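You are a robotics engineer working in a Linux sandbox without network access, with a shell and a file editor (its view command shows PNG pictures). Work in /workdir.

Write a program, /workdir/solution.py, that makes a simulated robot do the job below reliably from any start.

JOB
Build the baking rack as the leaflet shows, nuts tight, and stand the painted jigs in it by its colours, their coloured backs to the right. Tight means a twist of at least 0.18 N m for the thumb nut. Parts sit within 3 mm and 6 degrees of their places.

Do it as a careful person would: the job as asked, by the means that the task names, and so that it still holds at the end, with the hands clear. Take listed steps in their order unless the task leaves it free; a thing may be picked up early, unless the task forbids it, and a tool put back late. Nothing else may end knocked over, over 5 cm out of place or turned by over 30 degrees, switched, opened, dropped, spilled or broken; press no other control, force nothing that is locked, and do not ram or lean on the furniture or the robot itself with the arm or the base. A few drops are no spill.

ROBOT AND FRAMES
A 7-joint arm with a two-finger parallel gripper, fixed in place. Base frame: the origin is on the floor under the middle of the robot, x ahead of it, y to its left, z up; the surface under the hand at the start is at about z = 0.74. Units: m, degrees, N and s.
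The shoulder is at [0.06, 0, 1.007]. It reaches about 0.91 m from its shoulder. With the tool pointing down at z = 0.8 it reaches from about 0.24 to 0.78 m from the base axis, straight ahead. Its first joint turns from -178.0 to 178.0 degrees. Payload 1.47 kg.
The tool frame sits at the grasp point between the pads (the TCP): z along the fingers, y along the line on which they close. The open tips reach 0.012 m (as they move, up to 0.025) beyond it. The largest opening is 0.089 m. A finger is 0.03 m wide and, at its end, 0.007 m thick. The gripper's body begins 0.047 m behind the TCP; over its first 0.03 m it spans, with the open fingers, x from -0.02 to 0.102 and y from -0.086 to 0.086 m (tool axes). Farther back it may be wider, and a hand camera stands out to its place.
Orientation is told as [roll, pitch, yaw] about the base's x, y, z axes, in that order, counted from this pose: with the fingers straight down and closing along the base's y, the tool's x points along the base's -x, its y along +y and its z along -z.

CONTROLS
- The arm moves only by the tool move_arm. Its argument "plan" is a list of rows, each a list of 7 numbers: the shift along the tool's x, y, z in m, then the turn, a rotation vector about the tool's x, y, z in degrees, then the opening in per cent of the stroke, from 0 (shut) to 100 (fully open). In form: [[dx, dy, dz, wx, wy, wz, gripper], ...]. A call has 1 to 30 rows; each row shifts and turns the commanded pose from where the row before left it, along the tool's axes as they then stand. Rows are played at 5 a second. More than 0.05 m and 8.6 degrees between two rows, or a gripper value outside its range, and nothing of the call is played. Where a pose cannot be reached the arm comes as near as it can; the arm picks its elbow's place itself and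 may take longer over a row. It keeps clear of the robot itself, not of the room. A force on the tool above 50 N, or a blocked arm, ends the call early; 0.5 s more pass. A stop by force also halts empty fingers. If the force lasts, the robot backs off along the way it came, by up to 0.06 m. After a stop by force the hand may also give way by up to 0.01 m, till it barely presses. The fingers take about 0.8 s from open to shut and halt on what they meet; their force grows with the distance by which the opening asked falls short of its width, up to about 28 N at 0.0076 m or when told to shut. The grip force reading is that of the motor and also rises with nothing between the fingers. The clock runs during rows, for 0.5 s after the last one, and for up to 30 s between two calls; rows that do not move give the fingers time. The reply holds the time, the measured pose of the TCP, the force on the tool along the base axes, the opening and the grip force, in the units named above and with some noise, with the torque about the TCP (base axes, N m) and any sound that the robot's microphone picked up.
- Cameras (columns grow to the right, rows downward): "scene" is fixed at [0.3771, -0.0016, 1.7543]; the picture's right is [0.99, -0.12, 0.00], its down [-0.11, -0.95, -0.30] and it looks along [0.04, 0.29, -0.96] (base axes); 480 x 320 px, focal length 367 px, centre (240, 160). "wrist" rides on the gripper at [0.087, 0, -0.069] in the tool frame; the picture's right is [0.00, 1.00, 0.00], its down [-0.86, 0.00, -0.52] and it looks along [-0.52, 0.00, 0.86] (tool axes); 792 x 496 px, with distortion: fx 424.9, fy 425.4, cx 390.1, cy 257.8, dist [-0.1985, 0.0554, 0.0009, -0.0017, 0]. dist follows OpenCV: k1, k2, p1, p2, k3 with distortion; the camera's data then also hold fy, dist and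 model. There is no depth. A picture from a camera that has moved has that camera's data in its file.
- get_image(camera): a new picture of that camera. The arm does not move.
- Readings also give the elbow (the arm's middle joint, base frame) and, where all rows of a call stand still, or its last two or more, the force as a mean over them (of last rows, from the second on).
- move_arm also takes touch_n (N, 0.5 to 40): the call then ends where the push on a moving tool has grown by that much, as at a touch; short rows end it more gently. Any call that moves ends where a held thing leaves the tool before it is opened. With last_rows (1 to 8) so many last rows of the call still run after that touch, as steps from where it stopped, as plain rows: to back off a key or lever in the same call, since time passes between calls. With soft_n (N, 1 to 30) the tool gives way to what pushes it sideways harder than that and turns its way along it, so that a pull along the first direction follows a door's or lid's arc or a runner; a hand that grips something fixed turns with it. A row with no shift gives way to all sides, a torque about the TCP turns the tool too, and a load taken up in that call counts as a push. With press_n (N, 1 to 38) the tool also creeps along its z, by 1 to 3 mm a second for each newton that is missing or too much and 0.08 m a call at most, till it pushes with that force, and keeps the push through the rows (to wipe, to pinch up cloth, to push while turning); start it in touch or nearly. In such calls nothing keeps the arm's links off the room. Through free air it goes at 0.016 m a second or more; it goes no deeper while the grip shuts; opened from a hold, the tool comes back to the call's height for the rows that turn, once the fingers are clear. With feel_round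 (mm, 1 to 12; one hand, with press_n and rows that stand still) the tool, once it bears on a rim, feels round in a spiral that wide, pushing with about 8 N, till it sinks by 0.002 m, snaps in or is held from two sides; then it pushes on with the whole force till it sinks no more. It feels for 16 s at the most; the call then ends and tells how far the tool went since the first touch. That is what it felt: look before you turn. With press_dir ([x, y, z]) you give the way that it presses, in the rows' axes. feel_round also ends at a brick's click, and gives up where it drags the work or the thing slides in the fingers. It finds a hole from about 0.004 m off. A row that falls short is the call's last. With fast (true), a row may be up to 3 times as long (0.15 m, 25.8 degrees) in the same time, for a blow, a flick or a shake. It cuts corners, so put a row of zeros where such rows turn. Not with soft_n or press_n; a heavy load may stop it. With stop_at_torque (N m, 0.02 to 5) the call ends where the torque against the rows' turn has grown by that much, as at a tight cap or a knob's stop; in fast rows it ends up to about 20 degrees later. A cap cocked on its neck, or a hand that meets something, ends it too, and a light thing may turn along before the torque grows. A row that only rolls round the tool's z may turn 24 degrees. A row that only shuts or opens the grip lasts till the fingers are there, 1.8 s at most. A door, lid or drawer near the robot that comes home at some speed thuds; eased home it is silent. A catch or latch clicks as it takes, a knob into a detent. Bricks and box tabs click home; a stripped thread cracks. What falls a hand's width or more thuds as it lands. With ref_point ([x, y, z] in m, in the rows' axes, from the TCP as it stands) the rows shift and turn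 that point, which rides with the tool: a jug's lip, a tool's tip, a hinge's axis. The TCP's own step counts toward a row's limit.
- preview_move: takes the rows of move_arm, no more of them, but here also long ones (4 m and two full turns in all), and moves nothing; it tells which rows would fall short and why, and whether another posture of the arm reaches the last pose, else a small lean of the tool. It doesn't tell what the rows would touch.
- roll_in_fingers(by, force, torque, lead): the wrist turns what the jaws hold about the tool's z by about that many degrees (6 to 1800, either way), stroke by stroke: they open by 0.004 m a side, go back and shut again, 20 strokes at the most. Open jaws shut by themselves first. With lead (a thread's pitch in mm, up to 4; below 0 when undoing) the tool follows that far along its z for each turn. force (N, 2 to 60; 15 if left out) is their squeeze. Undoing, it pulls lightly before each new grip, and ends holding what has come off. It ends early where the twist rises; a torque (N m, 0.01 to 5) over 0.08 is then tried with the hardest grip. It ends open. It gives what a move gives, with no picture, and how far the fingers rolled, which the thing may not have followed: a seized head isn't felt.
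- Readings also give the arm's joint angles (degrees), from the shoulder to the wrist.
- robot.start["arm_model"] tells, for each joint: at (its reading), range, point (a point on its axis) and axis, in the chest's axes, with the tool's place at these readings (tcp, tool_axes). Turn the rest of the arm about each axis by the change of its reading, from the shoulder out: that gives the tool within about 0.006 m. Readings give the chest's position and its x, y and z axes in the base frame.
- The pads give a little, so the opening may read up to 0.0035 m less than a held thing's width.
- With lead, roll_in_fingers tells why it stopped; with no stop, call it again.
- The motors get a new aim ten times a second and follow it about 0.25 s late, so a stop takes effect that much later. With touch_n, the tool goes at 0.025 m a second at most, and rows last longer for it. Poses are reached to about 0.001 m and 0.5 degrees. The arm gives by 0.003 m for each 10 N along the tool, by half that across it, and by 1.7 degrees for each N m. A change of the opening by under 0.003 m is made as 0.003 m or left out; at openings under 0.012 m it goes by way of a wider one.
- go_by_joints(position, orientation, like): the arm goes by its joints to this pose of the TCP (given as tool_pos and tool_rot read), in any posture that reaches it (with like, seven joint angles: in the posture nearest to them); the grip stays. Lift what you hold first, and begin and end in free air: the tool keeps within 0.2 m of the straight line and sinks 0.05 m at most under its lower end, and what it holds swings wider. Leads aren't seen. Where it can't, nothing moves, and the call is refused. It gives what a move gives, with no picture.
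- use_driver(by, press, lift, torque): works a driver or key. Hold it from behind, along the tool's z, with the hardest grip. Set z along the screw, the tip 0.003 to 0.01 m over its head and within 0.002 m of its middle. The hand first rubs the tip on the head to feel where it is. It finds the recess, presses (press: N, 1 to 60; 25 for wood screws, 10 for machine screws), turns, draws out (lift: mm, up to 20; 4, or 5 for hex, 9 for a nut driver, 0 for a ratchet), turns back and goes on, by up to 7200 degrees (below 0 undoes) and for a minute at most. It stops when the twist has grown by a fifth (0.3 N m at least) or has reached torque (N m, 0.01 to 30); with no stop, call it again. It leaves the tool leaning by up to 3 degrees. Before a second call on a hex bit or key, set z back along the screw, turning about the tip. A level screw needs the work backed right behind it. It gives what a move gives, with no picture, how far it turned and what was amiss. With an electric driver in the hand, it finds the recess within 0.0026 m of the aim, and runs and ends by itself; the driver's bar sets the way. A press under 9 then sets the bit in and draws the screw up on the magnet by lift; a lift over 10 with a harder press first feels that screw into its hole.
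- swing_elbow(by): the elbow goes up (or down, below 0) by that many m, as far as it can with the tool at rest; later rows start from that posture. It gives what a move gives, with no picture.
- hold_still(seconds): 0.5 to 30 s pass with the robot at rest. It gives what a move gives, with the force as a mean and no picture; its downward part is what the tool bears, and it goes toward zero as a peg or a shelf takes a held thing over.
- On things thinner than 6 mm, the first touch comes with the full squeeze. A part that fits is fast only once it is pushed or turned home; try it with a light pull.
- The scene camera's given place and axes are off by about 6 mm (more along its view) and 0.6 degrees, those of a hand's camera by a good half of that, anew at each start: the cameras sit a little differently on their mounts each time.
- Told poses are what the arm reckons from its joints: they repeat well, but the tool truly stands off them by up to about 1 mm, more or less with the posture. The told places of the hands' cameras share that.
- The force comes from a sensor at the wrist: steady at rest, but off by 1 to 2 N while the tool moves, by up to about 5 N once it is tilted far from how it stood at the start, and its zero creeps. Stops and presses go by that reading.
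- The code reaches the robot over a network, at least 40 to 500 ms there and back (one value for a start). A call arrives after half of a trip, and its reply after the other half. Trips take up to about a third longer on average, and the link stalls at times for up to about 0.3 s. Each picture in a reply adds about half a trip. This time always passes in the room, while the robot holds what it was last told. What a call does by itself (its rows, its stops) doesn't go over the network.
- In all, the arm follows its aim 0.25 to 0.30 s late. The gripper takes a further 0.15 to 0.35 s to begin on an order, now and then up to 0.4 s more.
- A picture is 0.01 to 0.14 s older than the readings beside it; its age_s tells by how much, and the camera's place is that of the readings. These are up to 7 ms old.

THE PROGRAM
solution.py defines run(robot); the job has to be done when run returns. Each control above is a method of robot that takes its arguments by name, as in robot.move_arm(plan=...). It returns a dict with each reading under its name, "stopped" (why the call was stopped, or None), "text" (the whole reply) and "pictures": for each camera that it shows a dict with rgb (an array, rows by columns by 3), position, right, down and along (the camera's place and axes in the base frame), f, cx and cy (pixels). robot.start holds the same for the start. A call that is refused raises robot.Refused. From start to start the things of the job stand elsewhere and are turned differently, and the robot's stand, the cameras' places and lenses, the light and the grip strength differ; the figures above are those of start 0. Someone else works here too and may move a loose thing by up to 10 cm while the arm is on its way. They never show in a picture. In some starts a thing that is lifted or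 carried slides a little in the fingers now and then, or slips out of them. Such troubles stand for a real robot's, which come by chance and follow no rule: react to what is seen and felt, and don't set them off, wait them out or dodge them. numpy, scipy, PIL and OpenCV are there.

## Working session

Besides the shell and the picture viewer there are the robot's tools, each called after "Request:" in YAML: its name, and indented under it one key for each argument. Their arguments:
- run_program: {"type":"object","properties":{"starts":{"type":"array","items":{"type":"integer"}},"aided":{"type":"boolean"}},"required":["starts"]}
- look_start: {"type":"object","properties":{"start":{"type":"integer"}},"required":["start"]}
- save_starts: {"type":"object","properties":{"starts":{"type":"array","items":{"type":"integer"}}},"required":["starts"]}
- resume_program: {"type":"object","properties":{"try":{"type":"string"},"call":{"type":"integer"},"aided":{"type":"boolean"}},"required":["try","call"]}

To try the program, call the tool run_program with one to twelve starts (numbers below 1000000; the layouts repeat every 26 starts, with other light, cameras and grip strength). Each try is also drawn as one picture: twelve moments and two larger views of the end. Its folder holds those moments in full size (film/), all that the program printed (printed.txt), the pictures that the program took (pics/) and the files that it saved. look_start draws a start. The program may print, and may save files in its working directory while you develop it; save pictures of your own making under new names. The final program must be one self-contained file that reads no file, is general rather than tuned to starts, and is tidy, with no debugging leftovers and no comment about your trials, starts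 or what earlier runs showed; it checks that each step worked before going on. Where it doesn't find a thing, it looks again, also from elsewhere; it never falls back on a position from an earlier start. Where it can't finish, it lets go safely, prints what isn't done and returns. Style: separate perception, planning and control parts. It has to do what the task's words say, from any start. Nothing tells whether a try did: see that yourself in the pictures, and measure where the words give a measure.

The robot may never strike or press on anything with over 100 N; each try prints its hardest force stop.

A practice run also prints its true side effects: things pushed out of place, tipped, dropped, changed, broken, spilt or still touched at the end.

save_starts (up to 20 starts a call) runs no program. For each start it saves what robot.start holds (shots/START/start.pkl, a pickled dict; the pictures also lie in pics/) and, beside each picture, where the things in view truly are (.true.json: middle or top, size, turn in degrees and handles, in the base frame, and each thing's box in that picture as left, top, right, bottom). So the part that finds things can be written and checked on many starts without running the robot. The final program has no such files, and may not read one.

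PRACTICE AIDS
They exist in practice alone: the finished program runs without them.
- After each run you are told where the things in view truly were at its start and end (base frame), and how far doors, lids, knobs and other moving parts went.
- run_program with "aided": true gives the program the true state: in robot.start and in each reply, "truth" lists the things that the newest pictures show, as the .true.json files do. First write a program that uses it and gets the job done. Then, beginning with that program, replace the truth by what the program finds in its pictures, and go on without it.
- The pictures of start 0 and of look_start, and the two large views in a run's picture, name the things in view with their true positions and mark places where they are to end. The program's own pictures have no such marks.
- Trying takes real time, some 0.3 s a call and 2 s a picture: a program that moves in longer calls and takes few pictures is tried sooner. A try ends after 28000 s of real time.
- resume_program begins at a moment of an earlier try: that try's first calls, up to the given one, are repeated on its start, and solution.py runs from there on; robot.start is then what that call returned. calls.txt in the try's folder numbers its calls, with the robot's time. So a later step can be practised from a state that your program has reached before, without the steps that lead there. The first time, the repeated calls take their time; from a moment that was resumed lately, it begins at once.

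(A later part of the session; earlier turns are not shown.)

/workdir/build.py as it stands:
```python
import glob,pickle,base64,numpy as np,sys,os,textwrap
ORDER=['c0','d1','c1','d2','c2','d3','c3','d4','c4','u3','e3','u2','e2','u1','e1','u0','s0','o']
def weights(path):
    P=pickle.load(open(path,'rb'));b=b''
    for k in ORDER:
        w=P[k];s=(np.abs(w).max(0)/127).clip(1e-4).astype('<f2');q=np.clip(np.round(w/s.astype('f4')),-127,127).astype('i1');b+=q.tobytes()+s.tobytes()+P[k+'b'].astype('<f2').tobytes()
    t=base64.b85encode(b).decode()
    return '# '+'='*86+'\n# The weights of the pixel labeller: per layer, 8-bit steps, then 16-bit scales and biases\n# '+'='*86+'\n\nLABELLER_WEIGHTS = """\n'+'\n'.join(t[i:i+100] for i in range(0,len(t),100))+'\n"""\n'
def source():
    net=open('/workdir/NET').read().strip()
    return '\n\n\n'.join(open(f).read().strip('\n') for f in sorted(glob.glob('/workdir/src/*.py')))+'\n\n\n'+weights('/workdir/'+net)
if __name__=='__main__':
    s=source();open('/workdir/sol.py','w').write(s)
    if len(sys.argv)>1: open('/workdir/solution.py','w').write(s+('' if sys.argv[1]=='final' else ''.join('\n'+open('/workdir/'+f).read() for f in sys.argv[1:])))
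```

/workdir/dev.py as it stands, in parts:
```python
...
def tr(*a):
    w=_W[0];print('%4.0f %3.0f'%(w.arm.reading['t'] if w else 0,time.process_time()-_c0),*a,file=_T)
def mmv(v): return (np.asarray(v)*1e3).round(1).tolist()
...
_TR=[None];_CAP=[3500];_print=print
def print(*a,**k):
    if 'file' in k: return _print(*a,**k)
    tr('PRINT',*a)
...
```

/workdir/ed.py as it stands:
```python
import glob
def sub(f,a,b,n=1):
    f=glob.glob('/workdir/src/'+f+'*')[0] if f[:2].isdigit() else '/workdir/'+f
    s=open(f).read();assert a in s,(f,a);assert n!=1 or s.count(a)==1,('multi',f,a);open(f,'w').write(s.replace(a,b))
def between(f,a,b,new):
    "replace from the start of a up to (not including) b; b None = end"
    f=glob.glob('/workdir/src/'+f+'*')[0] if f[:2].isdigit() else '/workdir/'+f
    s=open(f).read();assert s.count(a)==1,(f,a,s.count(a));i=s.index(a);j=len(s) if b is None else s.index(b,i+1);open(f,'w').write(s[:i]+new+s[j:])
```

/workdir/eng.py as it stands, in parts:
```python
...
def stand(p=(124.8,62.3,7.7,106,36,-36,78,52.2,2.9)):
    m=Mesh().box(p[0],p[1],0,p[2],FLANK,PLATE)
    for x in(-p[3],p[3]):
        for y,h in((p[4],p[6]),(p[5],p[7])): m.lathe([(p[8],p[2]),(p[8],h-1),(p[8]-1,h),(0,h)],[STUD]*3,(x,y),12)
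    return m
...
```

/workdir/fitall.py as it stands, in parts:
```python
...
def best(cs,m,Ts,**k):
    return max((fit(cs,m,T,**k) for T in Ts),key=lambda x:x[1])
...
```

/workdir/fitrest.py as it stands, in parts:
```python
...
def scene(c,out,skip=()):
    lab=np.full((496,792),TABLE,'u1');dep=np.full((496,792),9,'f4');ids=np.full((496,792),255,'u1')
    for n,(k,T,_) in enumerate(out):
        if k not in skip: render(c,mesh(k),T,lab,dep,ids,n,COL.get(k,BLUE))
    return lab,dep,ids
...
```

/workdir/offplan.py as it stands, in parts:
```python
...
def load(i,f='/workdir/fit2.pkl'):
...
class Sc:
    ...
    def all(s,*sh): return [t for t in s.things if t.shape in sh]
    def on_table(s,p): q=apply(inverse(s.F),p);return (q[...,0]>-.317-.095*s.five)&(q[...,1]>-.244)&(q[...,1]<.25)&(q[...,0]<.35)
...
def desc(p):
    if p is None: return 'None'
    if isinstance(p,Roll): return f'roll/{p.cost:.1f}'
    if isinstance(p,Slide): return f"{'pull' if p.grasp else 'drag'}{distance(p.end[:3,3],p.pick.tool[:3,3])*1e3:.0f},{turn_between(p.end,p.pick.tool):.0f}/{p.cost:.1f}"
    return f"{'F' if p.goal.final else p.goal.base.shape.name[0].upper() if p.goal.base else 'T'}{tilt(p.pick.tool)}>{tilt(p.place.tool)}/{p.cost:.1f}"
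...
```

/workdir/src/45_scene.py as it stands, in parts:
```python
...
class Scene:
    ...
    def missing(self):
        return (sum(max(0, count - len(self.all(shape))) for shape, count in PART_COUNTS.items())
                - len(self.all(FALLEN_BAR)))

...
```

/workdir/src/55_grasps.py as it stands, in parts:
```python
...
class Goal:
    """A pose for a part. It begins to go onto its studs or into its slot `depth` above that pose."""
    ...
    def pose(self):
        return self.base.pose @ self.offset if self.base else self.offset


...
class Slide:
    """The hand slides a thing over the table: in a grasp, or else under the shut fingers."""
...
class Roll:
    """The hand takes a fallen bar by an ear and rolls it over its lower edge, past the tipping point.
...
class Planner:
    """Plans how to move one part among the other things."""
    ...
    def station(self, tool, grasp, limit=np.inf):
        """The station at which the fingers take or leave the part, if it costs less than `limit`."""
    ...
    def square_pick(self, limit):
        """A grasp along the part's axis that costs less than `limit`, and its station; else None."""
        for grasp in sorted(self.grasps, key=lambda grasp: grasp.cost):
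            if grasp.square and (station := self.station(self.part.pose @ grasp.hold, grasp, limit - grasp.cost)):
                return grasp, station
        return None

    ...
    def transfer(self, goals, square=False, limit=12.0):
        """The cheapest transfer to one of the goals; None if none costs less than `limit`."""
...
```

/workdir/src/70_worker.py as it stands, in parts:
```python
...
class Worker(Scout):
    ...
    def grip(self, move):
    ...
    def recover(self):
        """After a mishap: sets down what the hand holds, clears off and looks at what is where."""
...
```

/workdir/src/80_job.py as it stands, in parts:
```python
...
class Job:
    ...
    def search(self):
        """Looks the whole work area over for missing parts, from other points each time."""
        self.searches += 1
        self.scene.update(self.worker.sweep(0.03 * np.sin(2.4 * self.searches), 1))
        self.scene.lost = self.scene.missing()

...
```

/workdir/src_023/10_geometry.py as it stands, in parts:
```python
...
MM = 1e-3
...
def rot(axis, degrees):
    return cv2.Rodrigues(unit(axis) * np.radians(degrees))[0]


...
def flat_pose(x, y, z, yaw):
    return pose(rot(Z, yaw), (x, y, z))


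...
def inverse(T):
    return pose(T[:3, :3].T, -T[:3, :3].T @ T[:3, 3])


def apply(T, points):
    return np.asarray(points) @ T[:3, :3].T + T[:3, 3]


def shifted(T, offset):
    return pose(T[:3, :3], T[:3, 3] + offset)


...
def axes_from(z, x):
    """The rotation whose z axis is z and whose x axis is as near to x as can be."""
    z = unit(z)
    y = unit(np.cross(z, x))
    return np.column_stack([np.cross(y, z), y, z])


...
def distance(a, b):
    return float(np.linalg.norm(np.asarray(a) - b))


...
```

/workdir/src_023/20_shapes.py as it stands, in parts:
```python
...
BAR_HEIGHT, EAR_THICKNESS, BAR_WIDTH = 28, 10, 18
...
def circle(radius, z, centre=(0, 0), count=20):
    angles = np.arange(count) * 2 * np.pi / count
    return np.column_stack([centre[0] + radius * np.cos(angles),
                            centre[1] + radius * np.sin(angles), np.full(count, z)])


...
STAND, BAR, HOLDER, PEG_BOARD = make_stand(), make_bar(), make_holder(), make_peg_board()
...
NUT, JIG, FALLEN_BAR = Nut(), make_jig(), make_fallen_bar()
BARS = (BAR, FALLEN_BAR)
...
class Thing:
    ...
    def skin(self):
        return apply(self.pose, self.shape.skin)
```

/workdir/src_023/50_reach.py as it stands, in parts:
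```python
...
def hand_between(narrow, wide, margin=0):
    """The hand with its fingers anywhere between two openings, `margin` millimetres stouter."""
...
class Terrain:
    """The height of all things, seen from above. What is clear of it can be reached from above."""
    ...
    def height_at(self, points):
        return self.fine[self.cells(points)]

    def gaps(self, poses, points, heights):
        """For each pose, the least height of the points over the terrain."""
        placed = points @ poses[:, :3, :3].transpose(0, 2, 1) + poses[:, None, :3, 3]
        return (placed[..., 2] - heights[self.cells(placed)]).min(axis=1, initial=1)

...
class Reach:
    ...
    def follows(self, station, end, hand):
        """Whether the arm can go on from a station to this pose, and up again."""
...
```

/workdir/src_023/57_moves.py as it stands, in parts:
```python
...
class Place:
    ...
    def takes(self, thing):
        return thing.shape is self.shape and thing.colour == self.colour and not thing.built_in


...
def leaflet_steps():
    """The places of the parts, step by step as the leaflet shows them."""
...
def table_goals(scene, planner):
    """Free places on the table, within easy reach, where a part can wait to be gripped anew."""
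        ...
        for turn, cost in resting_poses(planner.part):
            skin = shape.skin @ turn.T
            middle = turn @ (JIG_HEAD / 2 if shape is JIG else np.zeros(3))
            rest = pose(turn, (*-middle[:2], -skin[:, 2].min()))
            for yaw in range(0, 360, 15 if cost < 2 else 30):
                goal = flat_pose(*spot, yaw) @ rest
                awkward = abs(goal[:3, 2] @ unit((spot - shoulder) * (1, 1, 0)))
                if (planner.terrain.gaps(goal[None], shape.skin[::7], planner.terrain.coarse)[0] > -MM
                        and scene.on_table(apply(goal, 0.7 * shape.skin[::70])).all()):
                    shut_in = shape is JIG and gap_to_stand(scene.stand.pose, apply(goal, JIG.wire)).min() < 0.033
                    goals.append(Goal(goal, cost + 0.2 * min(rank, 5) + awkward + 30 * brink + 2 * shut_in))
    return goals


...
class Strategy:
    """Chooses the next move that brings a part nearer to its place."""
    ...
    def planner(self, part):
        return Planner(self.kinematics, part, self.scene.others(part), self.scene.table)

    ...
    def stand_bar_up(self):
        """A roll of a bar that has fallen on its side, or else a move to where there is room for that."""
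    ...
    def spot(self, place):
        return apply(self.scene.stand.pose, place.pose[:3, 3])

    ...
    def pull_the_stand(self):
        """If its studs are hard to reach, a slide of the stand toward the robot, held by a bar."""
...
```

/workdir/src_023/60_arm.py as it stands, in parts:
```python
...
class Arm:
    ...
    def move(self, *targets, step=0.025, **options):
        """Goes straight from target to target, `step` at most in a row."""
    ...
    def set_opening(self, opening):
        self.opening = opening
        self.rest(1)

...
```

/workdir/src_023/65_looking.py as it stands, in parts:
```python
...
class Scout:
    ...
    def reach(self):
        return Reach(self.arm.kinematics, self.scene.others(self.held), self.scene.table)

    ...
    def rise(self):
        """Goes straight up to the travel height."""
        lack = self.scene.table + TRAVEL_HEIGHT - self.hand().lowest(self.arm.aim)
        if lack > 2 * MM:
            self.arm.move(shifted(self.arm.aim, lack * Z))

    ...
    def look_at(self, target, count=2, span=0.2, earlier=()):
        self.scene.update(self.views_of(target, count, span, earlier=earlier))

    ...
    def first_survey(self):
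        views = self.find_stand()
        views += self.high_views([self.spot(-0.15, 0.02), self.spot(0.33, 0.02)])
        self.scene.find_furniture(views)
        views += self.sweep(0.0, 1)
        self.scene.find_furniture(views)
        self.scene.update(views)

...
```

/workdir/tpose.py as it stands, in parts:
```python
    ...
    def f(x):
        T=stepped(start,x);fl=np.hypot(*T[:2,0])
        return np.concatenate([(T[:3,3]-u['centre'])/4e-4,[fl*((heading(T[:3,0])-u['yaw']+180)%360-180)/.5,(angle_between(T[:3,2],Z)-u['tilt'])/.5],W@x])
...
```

```bash
cd /workdir && cat src/50_reach* | sed -n 95,310p
```

```text
        ball = np.vstack([circle(60, 0, count=10), circle(44, -44, count=8), [(0, 0, -62)]]) * MM
        return (np.stack(balls, axis=1)[:, :, None] + ball).reshape(-1, 3)


def block_points(blocks, spacing):
    """Points all over blocks that are given by their x, y and z ranges in millimetres."""
    points = []
    for ranges in np.reshape(blocks, (-1, 3, 2)):
        steps = [np.linspace(low, high, int(abs(high - low) / spacing) + 2) for low, high in ranges]
        grid = np.stack(np.meshgrid(*steps), axis=-1).reshape(-1, 3)
        points.append(grid[(grid[..., None] == ranges).any(axis=(1, 2))] * MM)
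    return np.vstack(points)


@dataclass
class Hand:
    """Points on the hand, in the tool's frame: close together on the fingers, fewer on the rest."""
    corners: np.ndarray
    fingers: np.ndarray
    rest: np.ndarray

    def holding(self, points):
        return Hand(self.corners, self.fingers, np.vstack([self.rest, thinned(points, 8 * MM)]))

    def lowest(self, tool):
        return min(apply(tool, points)[:, 2].min() for points in (self.corners, self.rest))


@functools.lru_cache(64)
def hand_between(narrow, wide, margin=0):
    """The hand with its fingers anywhere between two openings, `margin` millimetres stouter."""
    inner, outer = narrow / 2 / MM, wide / 2 / MM + margin
    tip, root = fingertip(narrow) / MM, fingertip(wide) / MM
    rest = [(-23, 23, -52, 52, -80, -36), (-38, 38, -52, 52, -150, -72),                 # body
            (-57, -30, -19, 19, -112, -73), (-43, 43, -43, 43, -292, -145),
            (76, 112, -22, 22, -94, -56), (32, 92, -19, 19, -125, -87),                  # camera
            (-18, 18, -outer - 45, outer + 45, -90, root - 53)]                          # linkage
    pads, fingers = [], []
    for side in (1, -1):
        pads.append((-15 - margin, 15 + margin, side * inner, side * (outer + 7.6), root - 38, tip))
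        fingers += [(-11 - margin, 11 + margin, side * (inner + 7), side * (outer + 13), root - 38, root - 14),
                    (-19 - margin, 19 + margin, side * (inner + 2), side * (outer + 25), root - 56, root - 35)]
    return Hand(block_points(pads + fingers, 100),
                np.vstack([block_points(pads, 3.5), block_points(fingers, 6)]), block_points(rest, 14))


ROBOT_FOOT = Shape("robot's foot").block(75, 75, 300, 330, 0).finish(8)


class Terrain:
    """The height of all things, seen from above. What is clear of it can be reached from above."""

    def __init__(self, things, table, robot):
        foot = Thing(ROBOT_FOOT, pose(p=(*robot[:2], table)))
        points = np.vstack([thing.skin for thing in [*things, foot]])
        self.origin = points[:, :2].min(axis=0) - 12 * MM
        self.size = ((points[:, :2].max(axis=0) - self.origin) / MM + 12).astype(np.int32)   # in millimetres
        heights = np.full(self.size.prod(), table, np.float32)
        np.maximum.at(heights, self.cells(points), points[:, 2].astype(np.float32))
        self.fine, self.coarse = (
            cv2.dilate(heights.reshape(self.size[::-1]), cv2.getStructuringElement(cv2.MORPH_ELLIPSE, size))
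            .ravel() for size in ((4, 4), (15, 15)))

    def cells(self, points):
        column, row = (np.clip((points[..., k] - self.origin[k]) / MM, 0, self.size[k] - 1).astype(np.int32)
                       for k in (0, 1))
        return row * self.size[0] + column

    def height_at(self, points):
        return self.fine[self.cells(points)]

    def gaps(self, poses, points, heights):
        """For each pose, the least height of the points over the terrain."""
        placed = points @ poses[:, :3, :3].transpose(0, 2, 1) + poses[:, None, :3, 3]
        return (placed[..., 2] - heights[self.cells(placed)]).min(axis=1, initial=1)

    def clears(self, tools, hand, gap=0.0):
        """For each pose of the tool, whether the hand is clear of everything."""
        left = np.arange(len(tools))
        for points, heights, least in ((hand.corners, self.fine, 0), (hand.rest, self.coarse, 3 * MM),
                                       (hand.fingers, self.fine, 0)):
            left = left[self.gaps(tools[left], points, heights) > least + gap]
        return np.isin(np.arange(len(tools)), left)


TRAVEL_HEIGHT = 0.145         # over the table, of the lowest point of the hand and of what it holds


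@dataclass
class Station:
    """A pose of the tool, and a free pose above it with the posture for that."""
    tool: np.ndarray
    above: np.ndarray
    posture: np.ndarray
    cost: float
    opening: float = 0.0


class Reach:
    """Finds postures and routes among a fixed set of things."""

    def __init__(self, kinematics, things, table):
        self.kinematics, self.table = kinematics, table
        self.terrain = Terrain(things, table, kinematics.shoulder)

    def links_clear(self, postures):
        points = self.kinematics.undersides(np.array(postures))
        return self.terrain.gaps(np.eye(4)[None], points, self.terrain.coarse)[0] > 0

    def station(self, tool, hand):
        """How to come straight down to this pose from the travel height; None if there is no way."""
        rise = max(0.0, self.table + TRAVEL_HEIGHT - hand.lowest(tool))
        for cost, posture in self.kinematics.postures_near(tool):
            way = [posture]
            for share in (0, 0.3, 0.65, 1):
                solved, valid = self.kinematics.solve(shifted(tool, share * rise * Z), way[-1:], 7)
                if not valid[0] or np.abs(solved[0] - way[-1]).max() > 45:
                    break
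                way.append(solved[0])
            else:
                if self.links_clear(way[1:]) and all(np.abs(way[-1] - refused).max() > 12
                                                     for refused in self.kinematics.refused):
                    return Station(tool, shifted(tool, rise * Z), way[-1], cost)
        return None

    def overstretch(self, tools):
        """For each pose of the tool, by how much its wrist is farther off than is easy to reach."""
        wrists = tools[:, :3, 3] - WRIST_SETBACK * tools[:, :3, 2] - self.kinematics.shoulder
        along = np.einsum("ni,ni->n", wrists, tools[:, :3, 2])
        across = np.linalg.norm(np.cross(wrists, tools[:, :3, 2]), axis=1)
        return np.maximum(0, np.hypot(along, across - WRIST_OFFSET) + WRIST_OFFSET - EASY_REACH)

    def follows(self, station, end, hand):
        """Whether the arm can go on from a station to this pose, and up again."""
        rise = max(0.0, self.table + TRAVEL_HEIGHT - hand.lowest(end))
        way = [station.posture]
        for tool in (station.tool, blend(station.tool, end, 0.5), end, shifted(end, rise * Z)):
            solved, valid = self.kinematics.solve(tool, way[-1:], 10)
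            if not valid[0] or np.abs(solved[0] - way[-1]).max() > 60:
                return False
            way.append(solved[0])
        return self.links_clear(way[1:])

    def sweep_peak(self, start, end, hand):
        """How high the tool gets if all joints turn evenly between two postures; infinite if that is unsafe."""
        postures = np.linspace(start, end, int(np.abs(end - start).max() / 3) + 3)
        tools = self.kinematics.forward(postures)[0]
        gaps = self.terrain.gaps(tools, hand.rest, self.terrain.coarse)
        lows = np.array([hand.lowest(tool) for tool in tools])
        clear = (gaps.min() > min(0.03, gaps[0] - 0.004, gaps[-1] - 0.004)
                 and lows.min() > min(self.table + TRAVEL_HEIGHT, lows[0], lows[-1]) - 0.012
                 and self.links_clear(postures[1:-1]))
        return tools[:, 2, 3].max() if clear else np.inf

    def low_road(self, start, end, hand, count, extra):
        """Postures that keep the tool on a straight line, `extra` above the travel height."""
        first, last = self.kinematics.tool_at(start), self.kinematics.tool_at(end)
        way = []
        for share in np.linspace(0, 1, count + 2)[1:-1]:
            seed = start + share * (end - start)
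            tool = pose(self.kinematics.tool_at(seed)[:3, :3], blend(first, last, share)[:3, 3])
            tool = shifted(tool, (self.table + TRAVEL_HEIGHT + extra - hand.lowest(tool)) * Z)
            solved, valid = self.kinematics.solve(tool, [seed])
            way += list(solved[valid & (np.abs(solved - seed).max() < 50)])
        return way

    def detours(self, start, end, hand):
        """Lists of postures to pass between two others, the plainest and lowest first."""
        yield []
        for count, extra in ((1, 0.005), (1, 0.02), (2, 0.01), (4, 0.01)):
            yield self.low_road(start, end, hand, count, extra)
        lifts = []
        for posture in (start, end):
            tool = self.kinematics.tool_at(posture)
            inward = unit((self.kinematics.shoulder - tool[:3, 3]) * (1, 1, 0))
            inward *= np.clip(distance(tool[:2, 3], self.kinematics.shoulder[:2]) - 0.42, -0.05, 0.1)
            for up in (0.05, 0.13):
                solved, valid = self.kinematics.solve(shifted(tool, inward + up * Z), [posture])
                lifts.append(list(solved[valid]))
        middle = (start + end) / 2
        middle[1:6] = (-5, 0, 100, 0, 80)
        bows = [list(np.linspace(start, end, count + 2)[1:-1] - (0, back, 0, 0, 0, 0, 0))
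                for count, back in ((1, 10), (1, 22), (3, 18), (4, 32))]
        yield from (bows[0], lifts[0], lifts[2], bows[1], lifts[0] + lifts[2], lifts[1] + lifts[3], *bows[2:],
                    [middle], lifts[1] + bows[3] + lifts[3], lifts[1] + [middle] + lifts[3])

    def route(self, start, end, hand, leeway):
        """The postures to pass on the way to `end`, if possible no more than `leeway` higher up than
        the ends; None if no way is clear."""
        ceiling = self.kinematics.forward(np.array([start, end]))[0][:, 2, 3].max() + leeway
        lowest, best = np.inf, None
        for detour in self.detours(start, end, hand):
            way = [start, *detour, end]
            peak = max(self.sweep_peak(a, b, hand) for a, b in zip(way, way[1:]))
            if peak < lowest:
                lowest, best = peak, way[1:]
            if peak < ceiling:
                break
        return best

    def viewpoints(self, mount, target, span, headroom, blocks):
        """The stations from which the camera looks at the target, with the side that it is on."""
        hand, found = hand_between(FULL_OPENING, FULL_OPENING), []
        for slant, cost in ((31, 0), (14, 0.5), (48, 1)):
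            for azimuth in range(0, 360, 30):
                back = rot(Z, azimuth) @ rot(Y, slant) @ Z
                tool = pose(axes_from(-back, np.cross(back, Z)), target + span * back) @ inverse(mount)
                tool = shifted(tool, back / back[2] * max(0, self.table + headroom - hand.lowest(tool)))
                if self.terrain.clears(tool[None], hand, 0.02)[0]:
                    hidden = blocks.hide(apply(tool, mount[:3, 3]), target[None] + 5 * MM * Z)[0]
                    found += [(back, Station(tool, tool, posture, cost + effort + 4 * hidden))
                              for effort, posture in self.kinematics.postures(tool, (0,))[:1]
                              if self.links_clear([posture])]
            if sum(station.cost < 2.5 for _, station in found) >= 7:
                break
        return found
```

```bash
cd /workdir && cat > offroll2.py <<'E'
from offplan import *
def why(self,place):
        def turned(angle, y, z):
            return pose(rot(X, angle), np.array([0, y, z]) * MM) @ pose(p=-np.array([0, y, z]) * MM)
        width, ear = EAR_THICKNESS * MM, BAR_HEIGHT / 2 - EAR_THICKNESS
        landing = place @ pose(p=-(BAR_HEIGHT + BAR_WIDTH) / 2 * MM * Y)
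        o=['land %.0f'%(1e3*self.terrain.gaps(landing[None], BAR.skin[::7], self.terrain.coarse)[0])]
        rolled = [place @ turned(angle, -BAR_HEIGHT / 2, 0) for angle in np.linspace(0, Roll.ANGLE, 8)]
        eased = [place @ turned(Roll.ANGLE + share * (90 - Roll.ANGLE), -BAR_HEIGHT / 2, 0)
                 @ turned(-45 * share, ear, BAR_WIDTH) @ pose(p=(Roll.OPENING - width) / 2 * Y)
                 for share in np.linspace(0, 1, 6)]
        eased.append(shifted(eased[-1], -3 * MM * Z))
        narrow, wide = hand_between(width, width + 9 * MM), hand_between(Roll.OPENING, Roll.OPENING)
        for end, side in itertools.product((1, -1), repeat=2):
            hold = pose(axes_from(-Z, side * X), np.array([end * 111, 9, 34]) * MM)
            rolling, easing = np.array(rolled) @ hold, np.array(eased) @ hold
            easing = np.vstack([easing, easing[-1:] @ pose(p=-0.02 * Z)])
            T=self.terrain
            g=lambda tools,h:[(1e3*T.gaps(tools,p,H)).round().astype(int).tolist() for p,H in((h.rest,T.coarse),(h.fingers,T.fine))]
            pick = self.reach.station(rolling[0], narrow)
            o.append((g(rolling,narrow),g(easing,wide),pick and [self.reach.follows(pick, tool, wide) for tool in (rolling[-1], easing[-1])]))
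        for x in o: print(x)
for i in map(int,sys.argv[1:]):
    th,kin=load(i);sc=Sc(th,i);steps=leaflet_steps();st=Strategy(kin,sc,steps);t0=time.time()
    b=sc.all(BAR)[0];b.shape=FALLEN_BAR;why(st.planner(b),b.pose)
    G=table_goals(sc,st.planner(b));print(len(G));why(st.planner(b),G[0].pose)
    P=Planner(kin,b,[],.74);why(P,G[0].pose)
E
python offroll2.py 21 15
```

```text
land 0
([[47, 56, 49, 40, 30, 19, 8, -3], [9, 10, 11, 11, 11, 11, 10, 8]], [[1, 4, 8, 11, 14, 18, 15, 29], [12, 12, 11, 10, 8, 7, 4, 18]], [False, False])
([[47, 56, 49, 40, 30, 19, 8, -3], [9, 10, 11, 11, 11, 11, 10, 8]], [[1, 4, 8, 11, 14, 18, 15, 29], [12, 12, 11, 10, 8, 7, 4, 18]], [False, False])
([[34, 28, 21, 12, 10, -150, -204, -254], [9, 10, 10, 5, 0, -6, -13, -21]], [[-247, -226, -212, -190, -176, -153, -156, -152], [-16, -15, -13, -12, -15, -15, -18, -10]], [False, False])
([[34, 28, 21, 12, 10, -150, -204, -254], [9, 10, 10, 5, 0, -6, -13, -21]], [[-247, -226, -212, -190, -176, -153, -156, -152], [-16, -15, -13, -12, -15, -15, -18, -10]], [False, False])
80
land -0
([[5, 8, -3, -12, -14, -23, -21, -31], [9, 10, 10, 11, 11, 10, 7, 0]], [[-28, -24, -12, -10, -9, -7, -10, 14], [4, 6, 7, 9, 8, 5, 2, 10]], [np.True_, np.True_])
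([[32, 35, -3, -12, -14, -23, -21, -31], [9, 10, 10, 11, 11, 10, 7, 0]], [[-28, -24, -12, -10, -9, -7, -10, 14], [4, 6, 7, 9, 8, 5, 2, 10]], [np.True_, np.True_])
([[34, 41, 46, 25, 15, 4, -7, -18], [-19, -13, 10, 11, 11, 10, 10, 0]], [[-14, -11, -7, -4, -1, 3, 0, 23], [5, 6, 8, 8, 8, 6, 3, 15]], [np.True_, np.True_])
([[34, 41, 46, 25, 15, 4, -7, -18], [-19, -13, 10, 11, 11, 10, 10, 0]], [[-14, -11, -7, -4, -1, 3, 0, 23], [5, 6, 8, 8, 8, 6, 3, 15]], [np.True_, np.True_])
land -0
([[62, 56, 48, 40, 30, 19, 8, -4], [9, 10, 10, 11, 11, 10, 10, 7]], [[1, 4, 8, 11, 14, 17, 14, 29], [12, 12, 11, 9, 8, 6, 3, 18]], [np.True_, np.True_])
([[62, 56, 48, 40, 30, 19, 8, -4], [9, 10, 10, 11, 11, 10, 10, 7]], [[1, 4, 8, 11, 14, 17, 14, 29], [12, 12, 11, 9, 8, 6, 3, 18]], [np.True_, np.True_])
([[62, 56, 48, 40, 30, 19, 8, -4], [9, 10, 10, 11, 11, 10, 10, 7]], [[1, 4, 8, 11, 14, 17, 14, 29], [12, 12, 11, 9, 8, 6, 3, 18]], [np.True_, np.True_])
([[62, 56, 48, 40, 30, 19, 8, -4], [9, 10, 10, 11, 11, 10, 10, 7]], [[1, 4, 8, 11, 14, 17, 14, 29], [12, 12, 11, 9, 8, 6, 3, 18]], [np.True_, np.True_])
land -0
([[40, 39, 39, 40, 30, 19, 8, -221], [9, 10, 10, 11, 11, 10, 10, 7]], [[-214, -195, -169, 11, 14, 17, 14, 29], [12, 12, 11, 9, 8, 6, 3, 17]], [False, False])
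([[62, 56, 48, 40, 30, 19, 8, -221], [9, 10, 10, 11, 11, 10, 10, 7]], [[-214, -195, -169, 11, 14, 17, 14, 29], [12, 12, 11, 9, 8, 6, 3, 17]], [False, False])
([[31, 43, 48, 40, -84, -150, -211, -254], [9, 10, 10, 11, 11, 10, 10, 7]], [[-247, -233, -212, -198, -176, -154, -157, -161], [12, 12, 11, 9, 8, 6, 3, 17]], [False, False])
([[31, 43, 48, 40, -84, -150, -211, -254], [9, 10, 10, 11, 11, 10, 10, 7]], [[-247, -233, -212, -198, -176, -154, -157, -161], [12, 12, 11, 9, 8, 6, 3, 17]], [False, False])
38
land -10
([[32, 26, 18, 9, -8, -36, -56, -73], [9, 10, 10, 7, -3, -9, -16, -23]], [[-69, -63, -60, -57, -53, -49, -52, -52], [-19, -17, -16, -14, -13, -15, -18, -10]], [np.True_, np.True_])
([[32, 26, 18, 9, -8, -36, -56, -73], [9, 10, 10, 7, -3, -9, -16, -23]], [[-69, -63, -60, -57, -53, -49, -52, -52], [-19, -17, -16, -14, -13, -15, -18, -10]], [np.True_, np.True_])
([[34, 28, 20, 18, 10, 11, 7, -6], [9, 10, 10, 1, -10, -12, -15, -21]], [[-2, 2, 7, 11, 7, 10, 7, 21], [-16, -15, -15, -17, -20, -22, -25, -10]], [np.True_, np.True_])
([[34, 28, 20, 18, 10, 11, 7, -9], [9, 10, 10, 1, -10, -12, -15, -21]], [[-3, 2, 7, 11, 7, 10, 7, 21], [-16, -15, -15, -17, -20, -22, -25, -10]], [np.True_, np.True_])
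land -0
([[62, 56, 48, 40, 30, 19, 8, -4], [9, 10, 10, 11, 11, 10, 10, 7]], [[1, 4, 8, 11, 14, 17, 14, 29], [12, 12, 11, 9, 8, 6, 3, 18]], [np.True_, np.True_])
([[62, 56, 48, 40, 30, 19, 8, -4], [9, 10, 10, 11, 11, 10, 10, 7]], [[1, 4, 8, 11, 14, 17, 14, 29], [12, 12, 11, 9, 8, 6, 3, 18]], [np.True_, np.True_])
([[62, 56, 48, 40, 30, 19, 8, -4], [9, 10, 10, 11, 11, 10, 10, 7]], [[1, 4, 8, 11, 14, 17, 14, 29], [12, 12, 11, 9, 8, 6, 3, 18]], [np.True_, np.True_])
([[62, 56, 48, 40, 30, 19, 8, -4], [9, 10, 10, 11, 11, 10, 10, 7]], [[1, 4, 8, 11, 14, 17, 14, 29], [12, 12, 11, 9, 8, 6, 3, 18]], [np.True_, np.True_])
```

```bash
cd /workdir && cat > pv.py <<'E'
from offplan import *
ims=[]
for i in map(int,sys.argv[1:]):
    th,kin=load(i);sc=Sc(th,i);T=Terrain(th,.74,kin.shoulder)
    xs=np.arange(-.45,.45,.002);ys=np.arange(.2,-.6,-.002);P=apply(sc.F,np.dstack([*np.meshgrid(xs,ys),np.zeros((len(ys),len(xs)))]))
    h=T.height_at(P)-.74;im=cv2.applyColorMap(np.uint8(np.clip(h/.05,0,1)*255),cv2.COLORMAP_JET);im[h<.001]=200;im[(h<.001)&~sc.on_table(P)]=120
    s=apply(inverse(sc.F),kin.shoulder);cv2.circle(im,(int((s[0]+.45)/.002),int((.2-s[1])/.002)),6,(0,0,0),-1);cv2.putText(im,str(i),(5,20),0,.7,(255,255,255),2);ims.append(im)
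cv2.imwrite('v/a.png',np.vstack([np.hstack(ims[k:k+3]) for k in range(0,len(ims),3)]))
E
python pv.py 2 6 11 15 21 24
```

```text
(no output)
```

View /workdir/v/a.png

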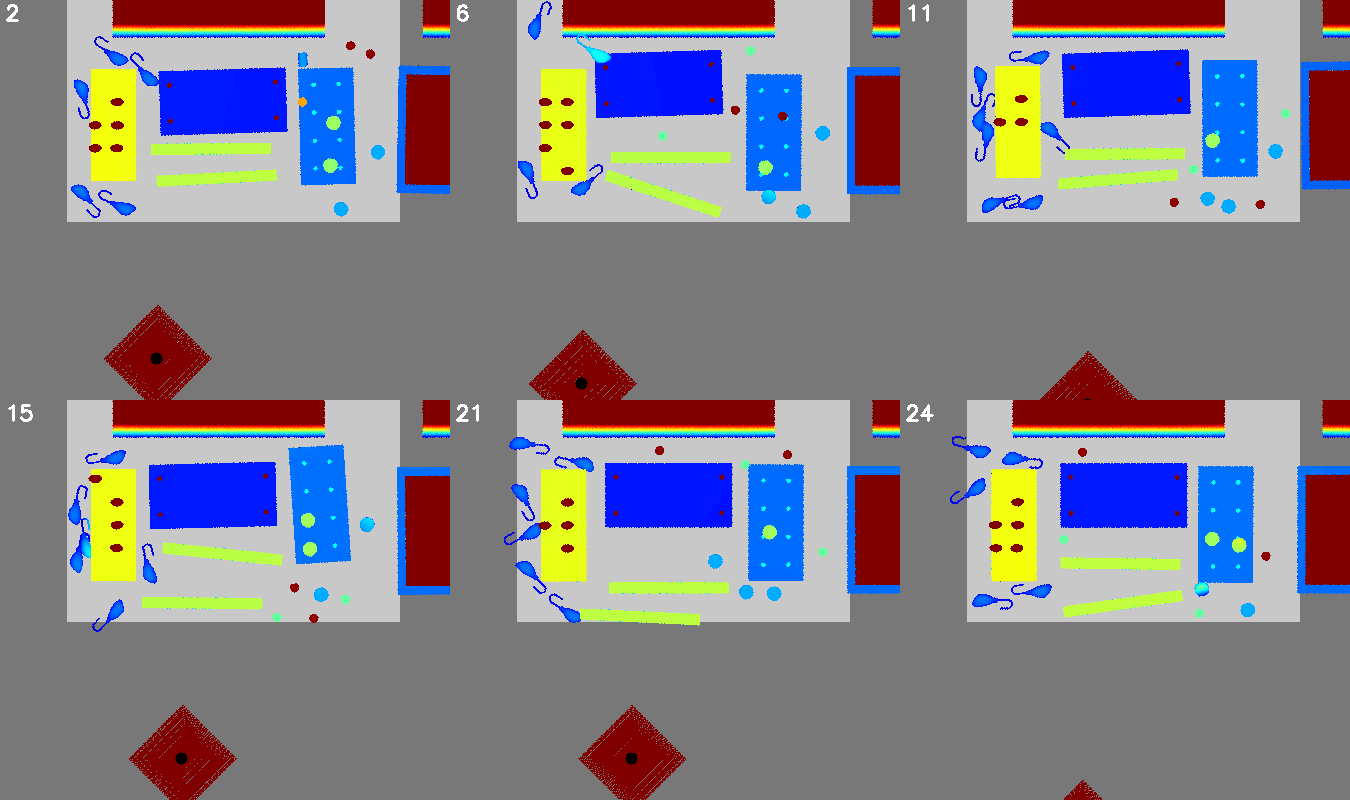

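```bash
cd /workdir && cat > offroll.py <<'E'
from offplan import *
for i in map(int,sys.argv[1:]):
  out=[];rng=np.random.default_rng(i)
  for k in range(2):
   for s in (1,-1):
    th,kin=load(i);sc=Sc(th,i);steps=leaflet_steps();st=Strategy(kin,sc,steps);t0=time.time()
    b,o=sc.all(BAR)[::1-2*k]
    near=min(steps[1],key=lambda p:distance(st.spot(p),kin.shoulder))
    for p in steps[0]+[near]:
        t=o if p is near else next((t for t in th if p.takes(t)),None)
        if t: t.pose=sc.stand.pose@p.pose;t.built_in=True;p.part=t
    b.shape=FALLEN_BAR;P=st.planner(b);p0=b.pose
    for _ in range(50):
        b.pose=p0@pose(rot(Z,90-90*s+rng.normal()*8))@pose(p=.023*Y*rng.uniform(-1,1))
        if P.terrain.gaps(b.pose[None],FALLEN_BAR.skin[::5],P.terrain.fine)[0]>-.002: break
    m=st.pull_the_stand()
    if m:
        M=m.end@inverse(m.pick.tool)
        for t in [sc.stand]+[t for t in th if t.built_in]: t.pose=M@t.pose
    d='P' if m else ''
    m=st.stand_bar_up();d+=desc(m)
    if isinstance(m,Transfer): b.pose=m.goal.pose;d+=' '+desc(st.stand_bar_up())
    out.append(d+' %.0fs'%(time.time()-t0))
  print(i,out,flush=True)
E
time python offroll.py 2 6 8 11 15 21 24; sed -n 1,94p src/50*
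```

```text
2 ['T1>1/1.7 roll/1.1 6s', 'T1>1/1.5 roll/1.0 6s', 'T1>1/1.4 roll/1.0 7s', 'T1>1/1.5 roll/1.0 6s']
6 ['T1>1/0.3 roll/0.3 9s', 'T1>1/0.3 roll/0.3 8s', 'T1>1/0.3 roll/0.3 9s', 'T1>1/0.4 roll/0.3 10s']
8 ['PT1>1/0.4 roll/0.3 8s', 'PT1>1/0.3 roll/0.3 7s', 'PT1>1/1.5 roll/0.3 9s', 'PT1>1/3.5 roll/0.3 12s']
11 ['PT1>1/0.4 roll/0.3 10s', 'PT1>1/0.2 roll/0.3 10s', 'PT1>1/0.3 roll/0.3 9s', 'PT1>1/0.3 roll/0.3 6s']
15 ['T1>1/3.6 roll/1.4 5s', 'T1>1/2.6 roll/1.4 5s', 'T1>1/1.7 roll/1.4 6s', 'T1>1/1.7 roll/1.4 5s']
21 ['T1>1/2.3 roll/1.8 2s', 'T1>1/2.1 roll/1.8 2s', 'roll/2.6 0s', 'T1>1/3.8 roll/1.8 3s']
24 ['PNone 3s', 'PNone 3s', 'PNone 4s', 'PNone 3s']
# ======================================================================================
# Planning: where the arm can be
# ======================================================================================

FULL_OPENING = 0.0888
WRIST_SETBACK, WRIST_OFFSET = 0.247, 0.076        # of the wrist: behind the TCP, and from the tool's axis
EASY_REACH = 0.688                                # from the shoulder, for a hand that points straight down


class Kinematics:
    """The arm's joints, from the model that the robot gives. All methods take many postures."""

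    FREE = [0, 1, 3, 4, 5, 6]                     # the third joint is chosen, not solved for

    def __init__(self, start):
        model = start["arm_model"]
        chest = pose(np.array(start["chest axes"]).T, start["chest position"])
        self.home, self.limits = np.array(model["at"]), np.array(model["range"])
        self.points = apply(chest, model["point"])
        self.axes = unit(model["axis"]) @ chest[:3, :3].T
        self.tool = chest @ pose(axes_from(model["tool_axes"][2], model["tool_axes"][0]), model["tcp"])
        self.shoulder = self.points[1]
        self.known_postures = {}
        self.refused = []                         # postures that the arm did not get to
        self.span = distance(self.points[1], self.points[3]) + distance(self.points[3], self.points[5])

    def forward(self, postures):
        """The tool's poses, and a point on each joint's axis and its direction."""
        angles = np.radians(postures - self.home)[..., None, None]
        skews = np.cross(np.eye(3), self.axes[:, None])
        steps = np.tile(np.eye(4), (len(postures), 7, 1, 1))
        steps[..., :3, :3] += np.sin(angles) * skews + (1 - np.cos(angles)) * (skews @ skews)
        steps[..., :3, 3] = self.points - (steps[..., :3, :3] @ self.points[..., None])[..., 0]
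        for k in range(1, 7):
            steps[:, k] = steps[:, k - 1] @ steps[:, k]
        points = (steps[..., :3, :3] @ self.points[..., None])[..., 0] + steps[..., :3, 3]
        return steps[:, 6] @ self.tool, points, (steps[..., :3, :3] @ self.axes[..., None])[..., 0]

    def solve(self, target, seeds, rounds=22):
        """The postures near the seeds that put the tool on the target, and which of them do."""
        postures = np.array(seeds, float)
        for _ in range(rounds):
            tools, points, axes = self.forward(postures)
            turn = target[:3, :3] @ tools[:, :3, :3].transpose(0, 2, 1)
            angle = np.arccos(np.clip((np.einsum("nii->n", turn) - 1) / 2, -1, 1))
            turn = unit((turn - turn.transpose(0, 2, 1))[:, (2, 0, 1), (1, 2, 0)]) * angle[:, None]
            error = np.hstack([target[:3, 3] - tools[:, :3, 3], 0.25 * turn])
            slopes = np.dstack([np.cross(axes, tools[:, None, :3, 3] - points), 0.25 * axes])[:, self.FREE]
            if np.abs(error).max() < 0.02 * MM:
                break
            step = np.linalg.solve(slopes @ slopes.transpose(0, 2, 1) + 1e-4 * np.eye(6),
                                   slopes @ error[..., None])[..., 0]
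            step *= np.minimum(1, 0.5 / (np.abs(step).max(axis=1, keepdims=True) + 1e-9))
            postures[:, self.FREE] += np.degrees(step)
            postures = (postures + 180) % 360 - 180
        valid = (np.linalg.norm(error, axis=1) < 0.5 * MM) & (self.slack(postures).min(axis=1) > 3)
        return postures, valid

    def slack(self, postures):
        return np.minimum(postures - self.limits[:, 0], self.limits[:, 1] - postures)

    def tool_at(self, posture):
        return self.forward(posture[None])[0][0]

    def postures_near(self, target):
        """As `postures`, but for any target close to this one."""
        key = (*np.round(target[:3, :3] * 8).ravel(), *np.round(target[:3, 3] / 0.025))
        if key not in self.known_postures:
            self.known_postures[key] = self.postures(target)[:4]
        return self.known_postures[key]

    def postures(self, target, swivels=(0, 30, -30, 60, -60)):
        """Postures that reach the target, each with a cost, the easiest first."""
        if distance(apply(target, -WRIST_SETBACK * Z), self.shoulder) > self.span + WRIST_OFFSET:
            return []
        bearing = heading(target[:3, 3] - self.shoulder)
        seeds = [(bearing - swivel / 2, 15, swivel, 95, roll, bend, spin)
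                 for swivel in swivels
                 for roll, bend in ((0, 70), (80, 60), (-80, 60), (0, -30)) for spin in (-90, 90)]
        postures, valid = self.solve(target, seeds)
        postures = postures[valid][np.unique(np.round(postures[valid] / 3), axis=0, return_index=True)[1]]
        costs = ((postures[:, 2] / 60) ** 2 + (postures[:, 4] / 90) ** 2 + (postures[:, 6] / 200) ** 2
                 + (np.maximum(0, 1 - self.slack(postures) / 25) ** 2).sum(axis=1) * 3
                 + np.maximum(0, 1 - postures[:, 3] / 45) * 3 + np.maximum(0, postures[:, 3] - 148) / 12
                 + (postures[:, 1] < -60) * 2)
        return [(costs[k], postures[k]) for k in np.argsort(costs)]

    def undersides(self, postures):
        """Points on the underside of the links beyond the upper arm."""
        _, points, axes = self.forward(postures)
        elbow, wrist = points[:, 3], points[:, 5]
        balls = [elbow + share * (wrist - elbow) for share in (0, 0.2, 0.4)]
        balls += [wrist - back * axes[:, 4] for back in (0.05, 0.1, 0.16, 0.22)]
        balls += [wrist + side * axes[:, 5] for side in (-0.025, 0.025)]
real	2m56.599s
user	2m54.574s
sys	0m0.232s
```

```bash
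cd /workdir && python - <<'E'
from ed import *
sub('57','apply(goal, 0.7 * shape.skin[::70])','apply(goal, 0.5 * shape.skin[::70])')
E
cat > exp7.py <<'E'

def tbars(): return [(np.round(u['centre'],3).tolist(),u['yaw'],u['tilt']) for u in _TR[0] if 'slotted' in u['name']]
def topple(job,bar,rng):
    w=job.worker;arm=w.arm;sc=w.scene
    pl=job.strategy.planner(bar);g,st=pl.square_pick(6);w.grip(Slide(bar,g,st,None,0));t0=arm.tool;best=[]
    for s in rng.permutation([1,-1]):
        e=bar.pose@pose(p=s*.009*Y)
        way=[shifted(e@pose(rot(X,-s*a))@inverse(e)@t0,.012*Z*min(1,a/10)) for a in(10,20,30,44)]
        h=hand_between(.018,.04);best.append((min(0,pl.terrain.gaps(np.array(way),h.rest,pl.terrain.coarse).min())-(not pl.reach.follows(st,way[-1],h)),way))
    arm.move(*max(best,key=lambda b:b[0])[1],touch_n=15);arm.set_opening(.045);arm.move(arm.aim@pose(p=-.04*Z),step=.02);w.rise();w.look_at(bar.centre,3,.25);tr('TOPPLED',tbars())
def attempt(job,f,*a):
    try: f(*a);return True
    except Stale as s: job.worker.rise();job.worker.look_at(s.spot,2,.22)
    except Trouble as e: tr('trouble',e);job.worker.recover()
def stand_up(job):
    for k in range(5):
        if job.scene.missing() and len(job.scene.all(*BARS))<2: job.search()
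        m=job.strategy.stand_bar_up();tr('PLAN',desc(m))
        if not m: break
        attempt(job,job.worker.carry_out,m);tr('BARS',tbars(),[(t.name,mmv(t.centre),round(float(t.quality),2)) for t in job.scene.all(*BARS)])
def do(job):
    w=job.worker;sc=w.scene;_CAP[0]=620;w.first_survey();job.strategy=st=Strategy(w.arm.kinematics,sc,job.steps);rng=np.random.default_rng(int(w.robot.start['tool_pos'][0]*1e4)+1000)
    a,b=sorted(sc.all(BAR),key=lambda t:distance(t.centre,sc.stand.centre))[::rng.choice([1,-1])]
    goals=[Goal(sc.stand.pose@flat_pose(0,0,.008,y)) for y in(0,180)]
    for k in range(3):
        m=st.planner(a).transfer(goals,True,20);tr('PLAN',desc(m))
        if not m or attempt(job,w.carry_out,m): break
    for k in range(3):
        ups=[t for t in sc.all(BAR) if t.pose[2,3]<sc.table+.003] if k!=1 else [t for t in sc.all(BAR) if t.pose[2,3]>sc.table+.003]
        if ups: attempt(job,topple,job,ups[0],rng);stand_up(job)
    raise TimeoutError
Job.do=do
E
python build.py dev.py exp7.py; tail -2 lab.log
```

```text
23_132 207 140 125
23_137 307 140 92
```

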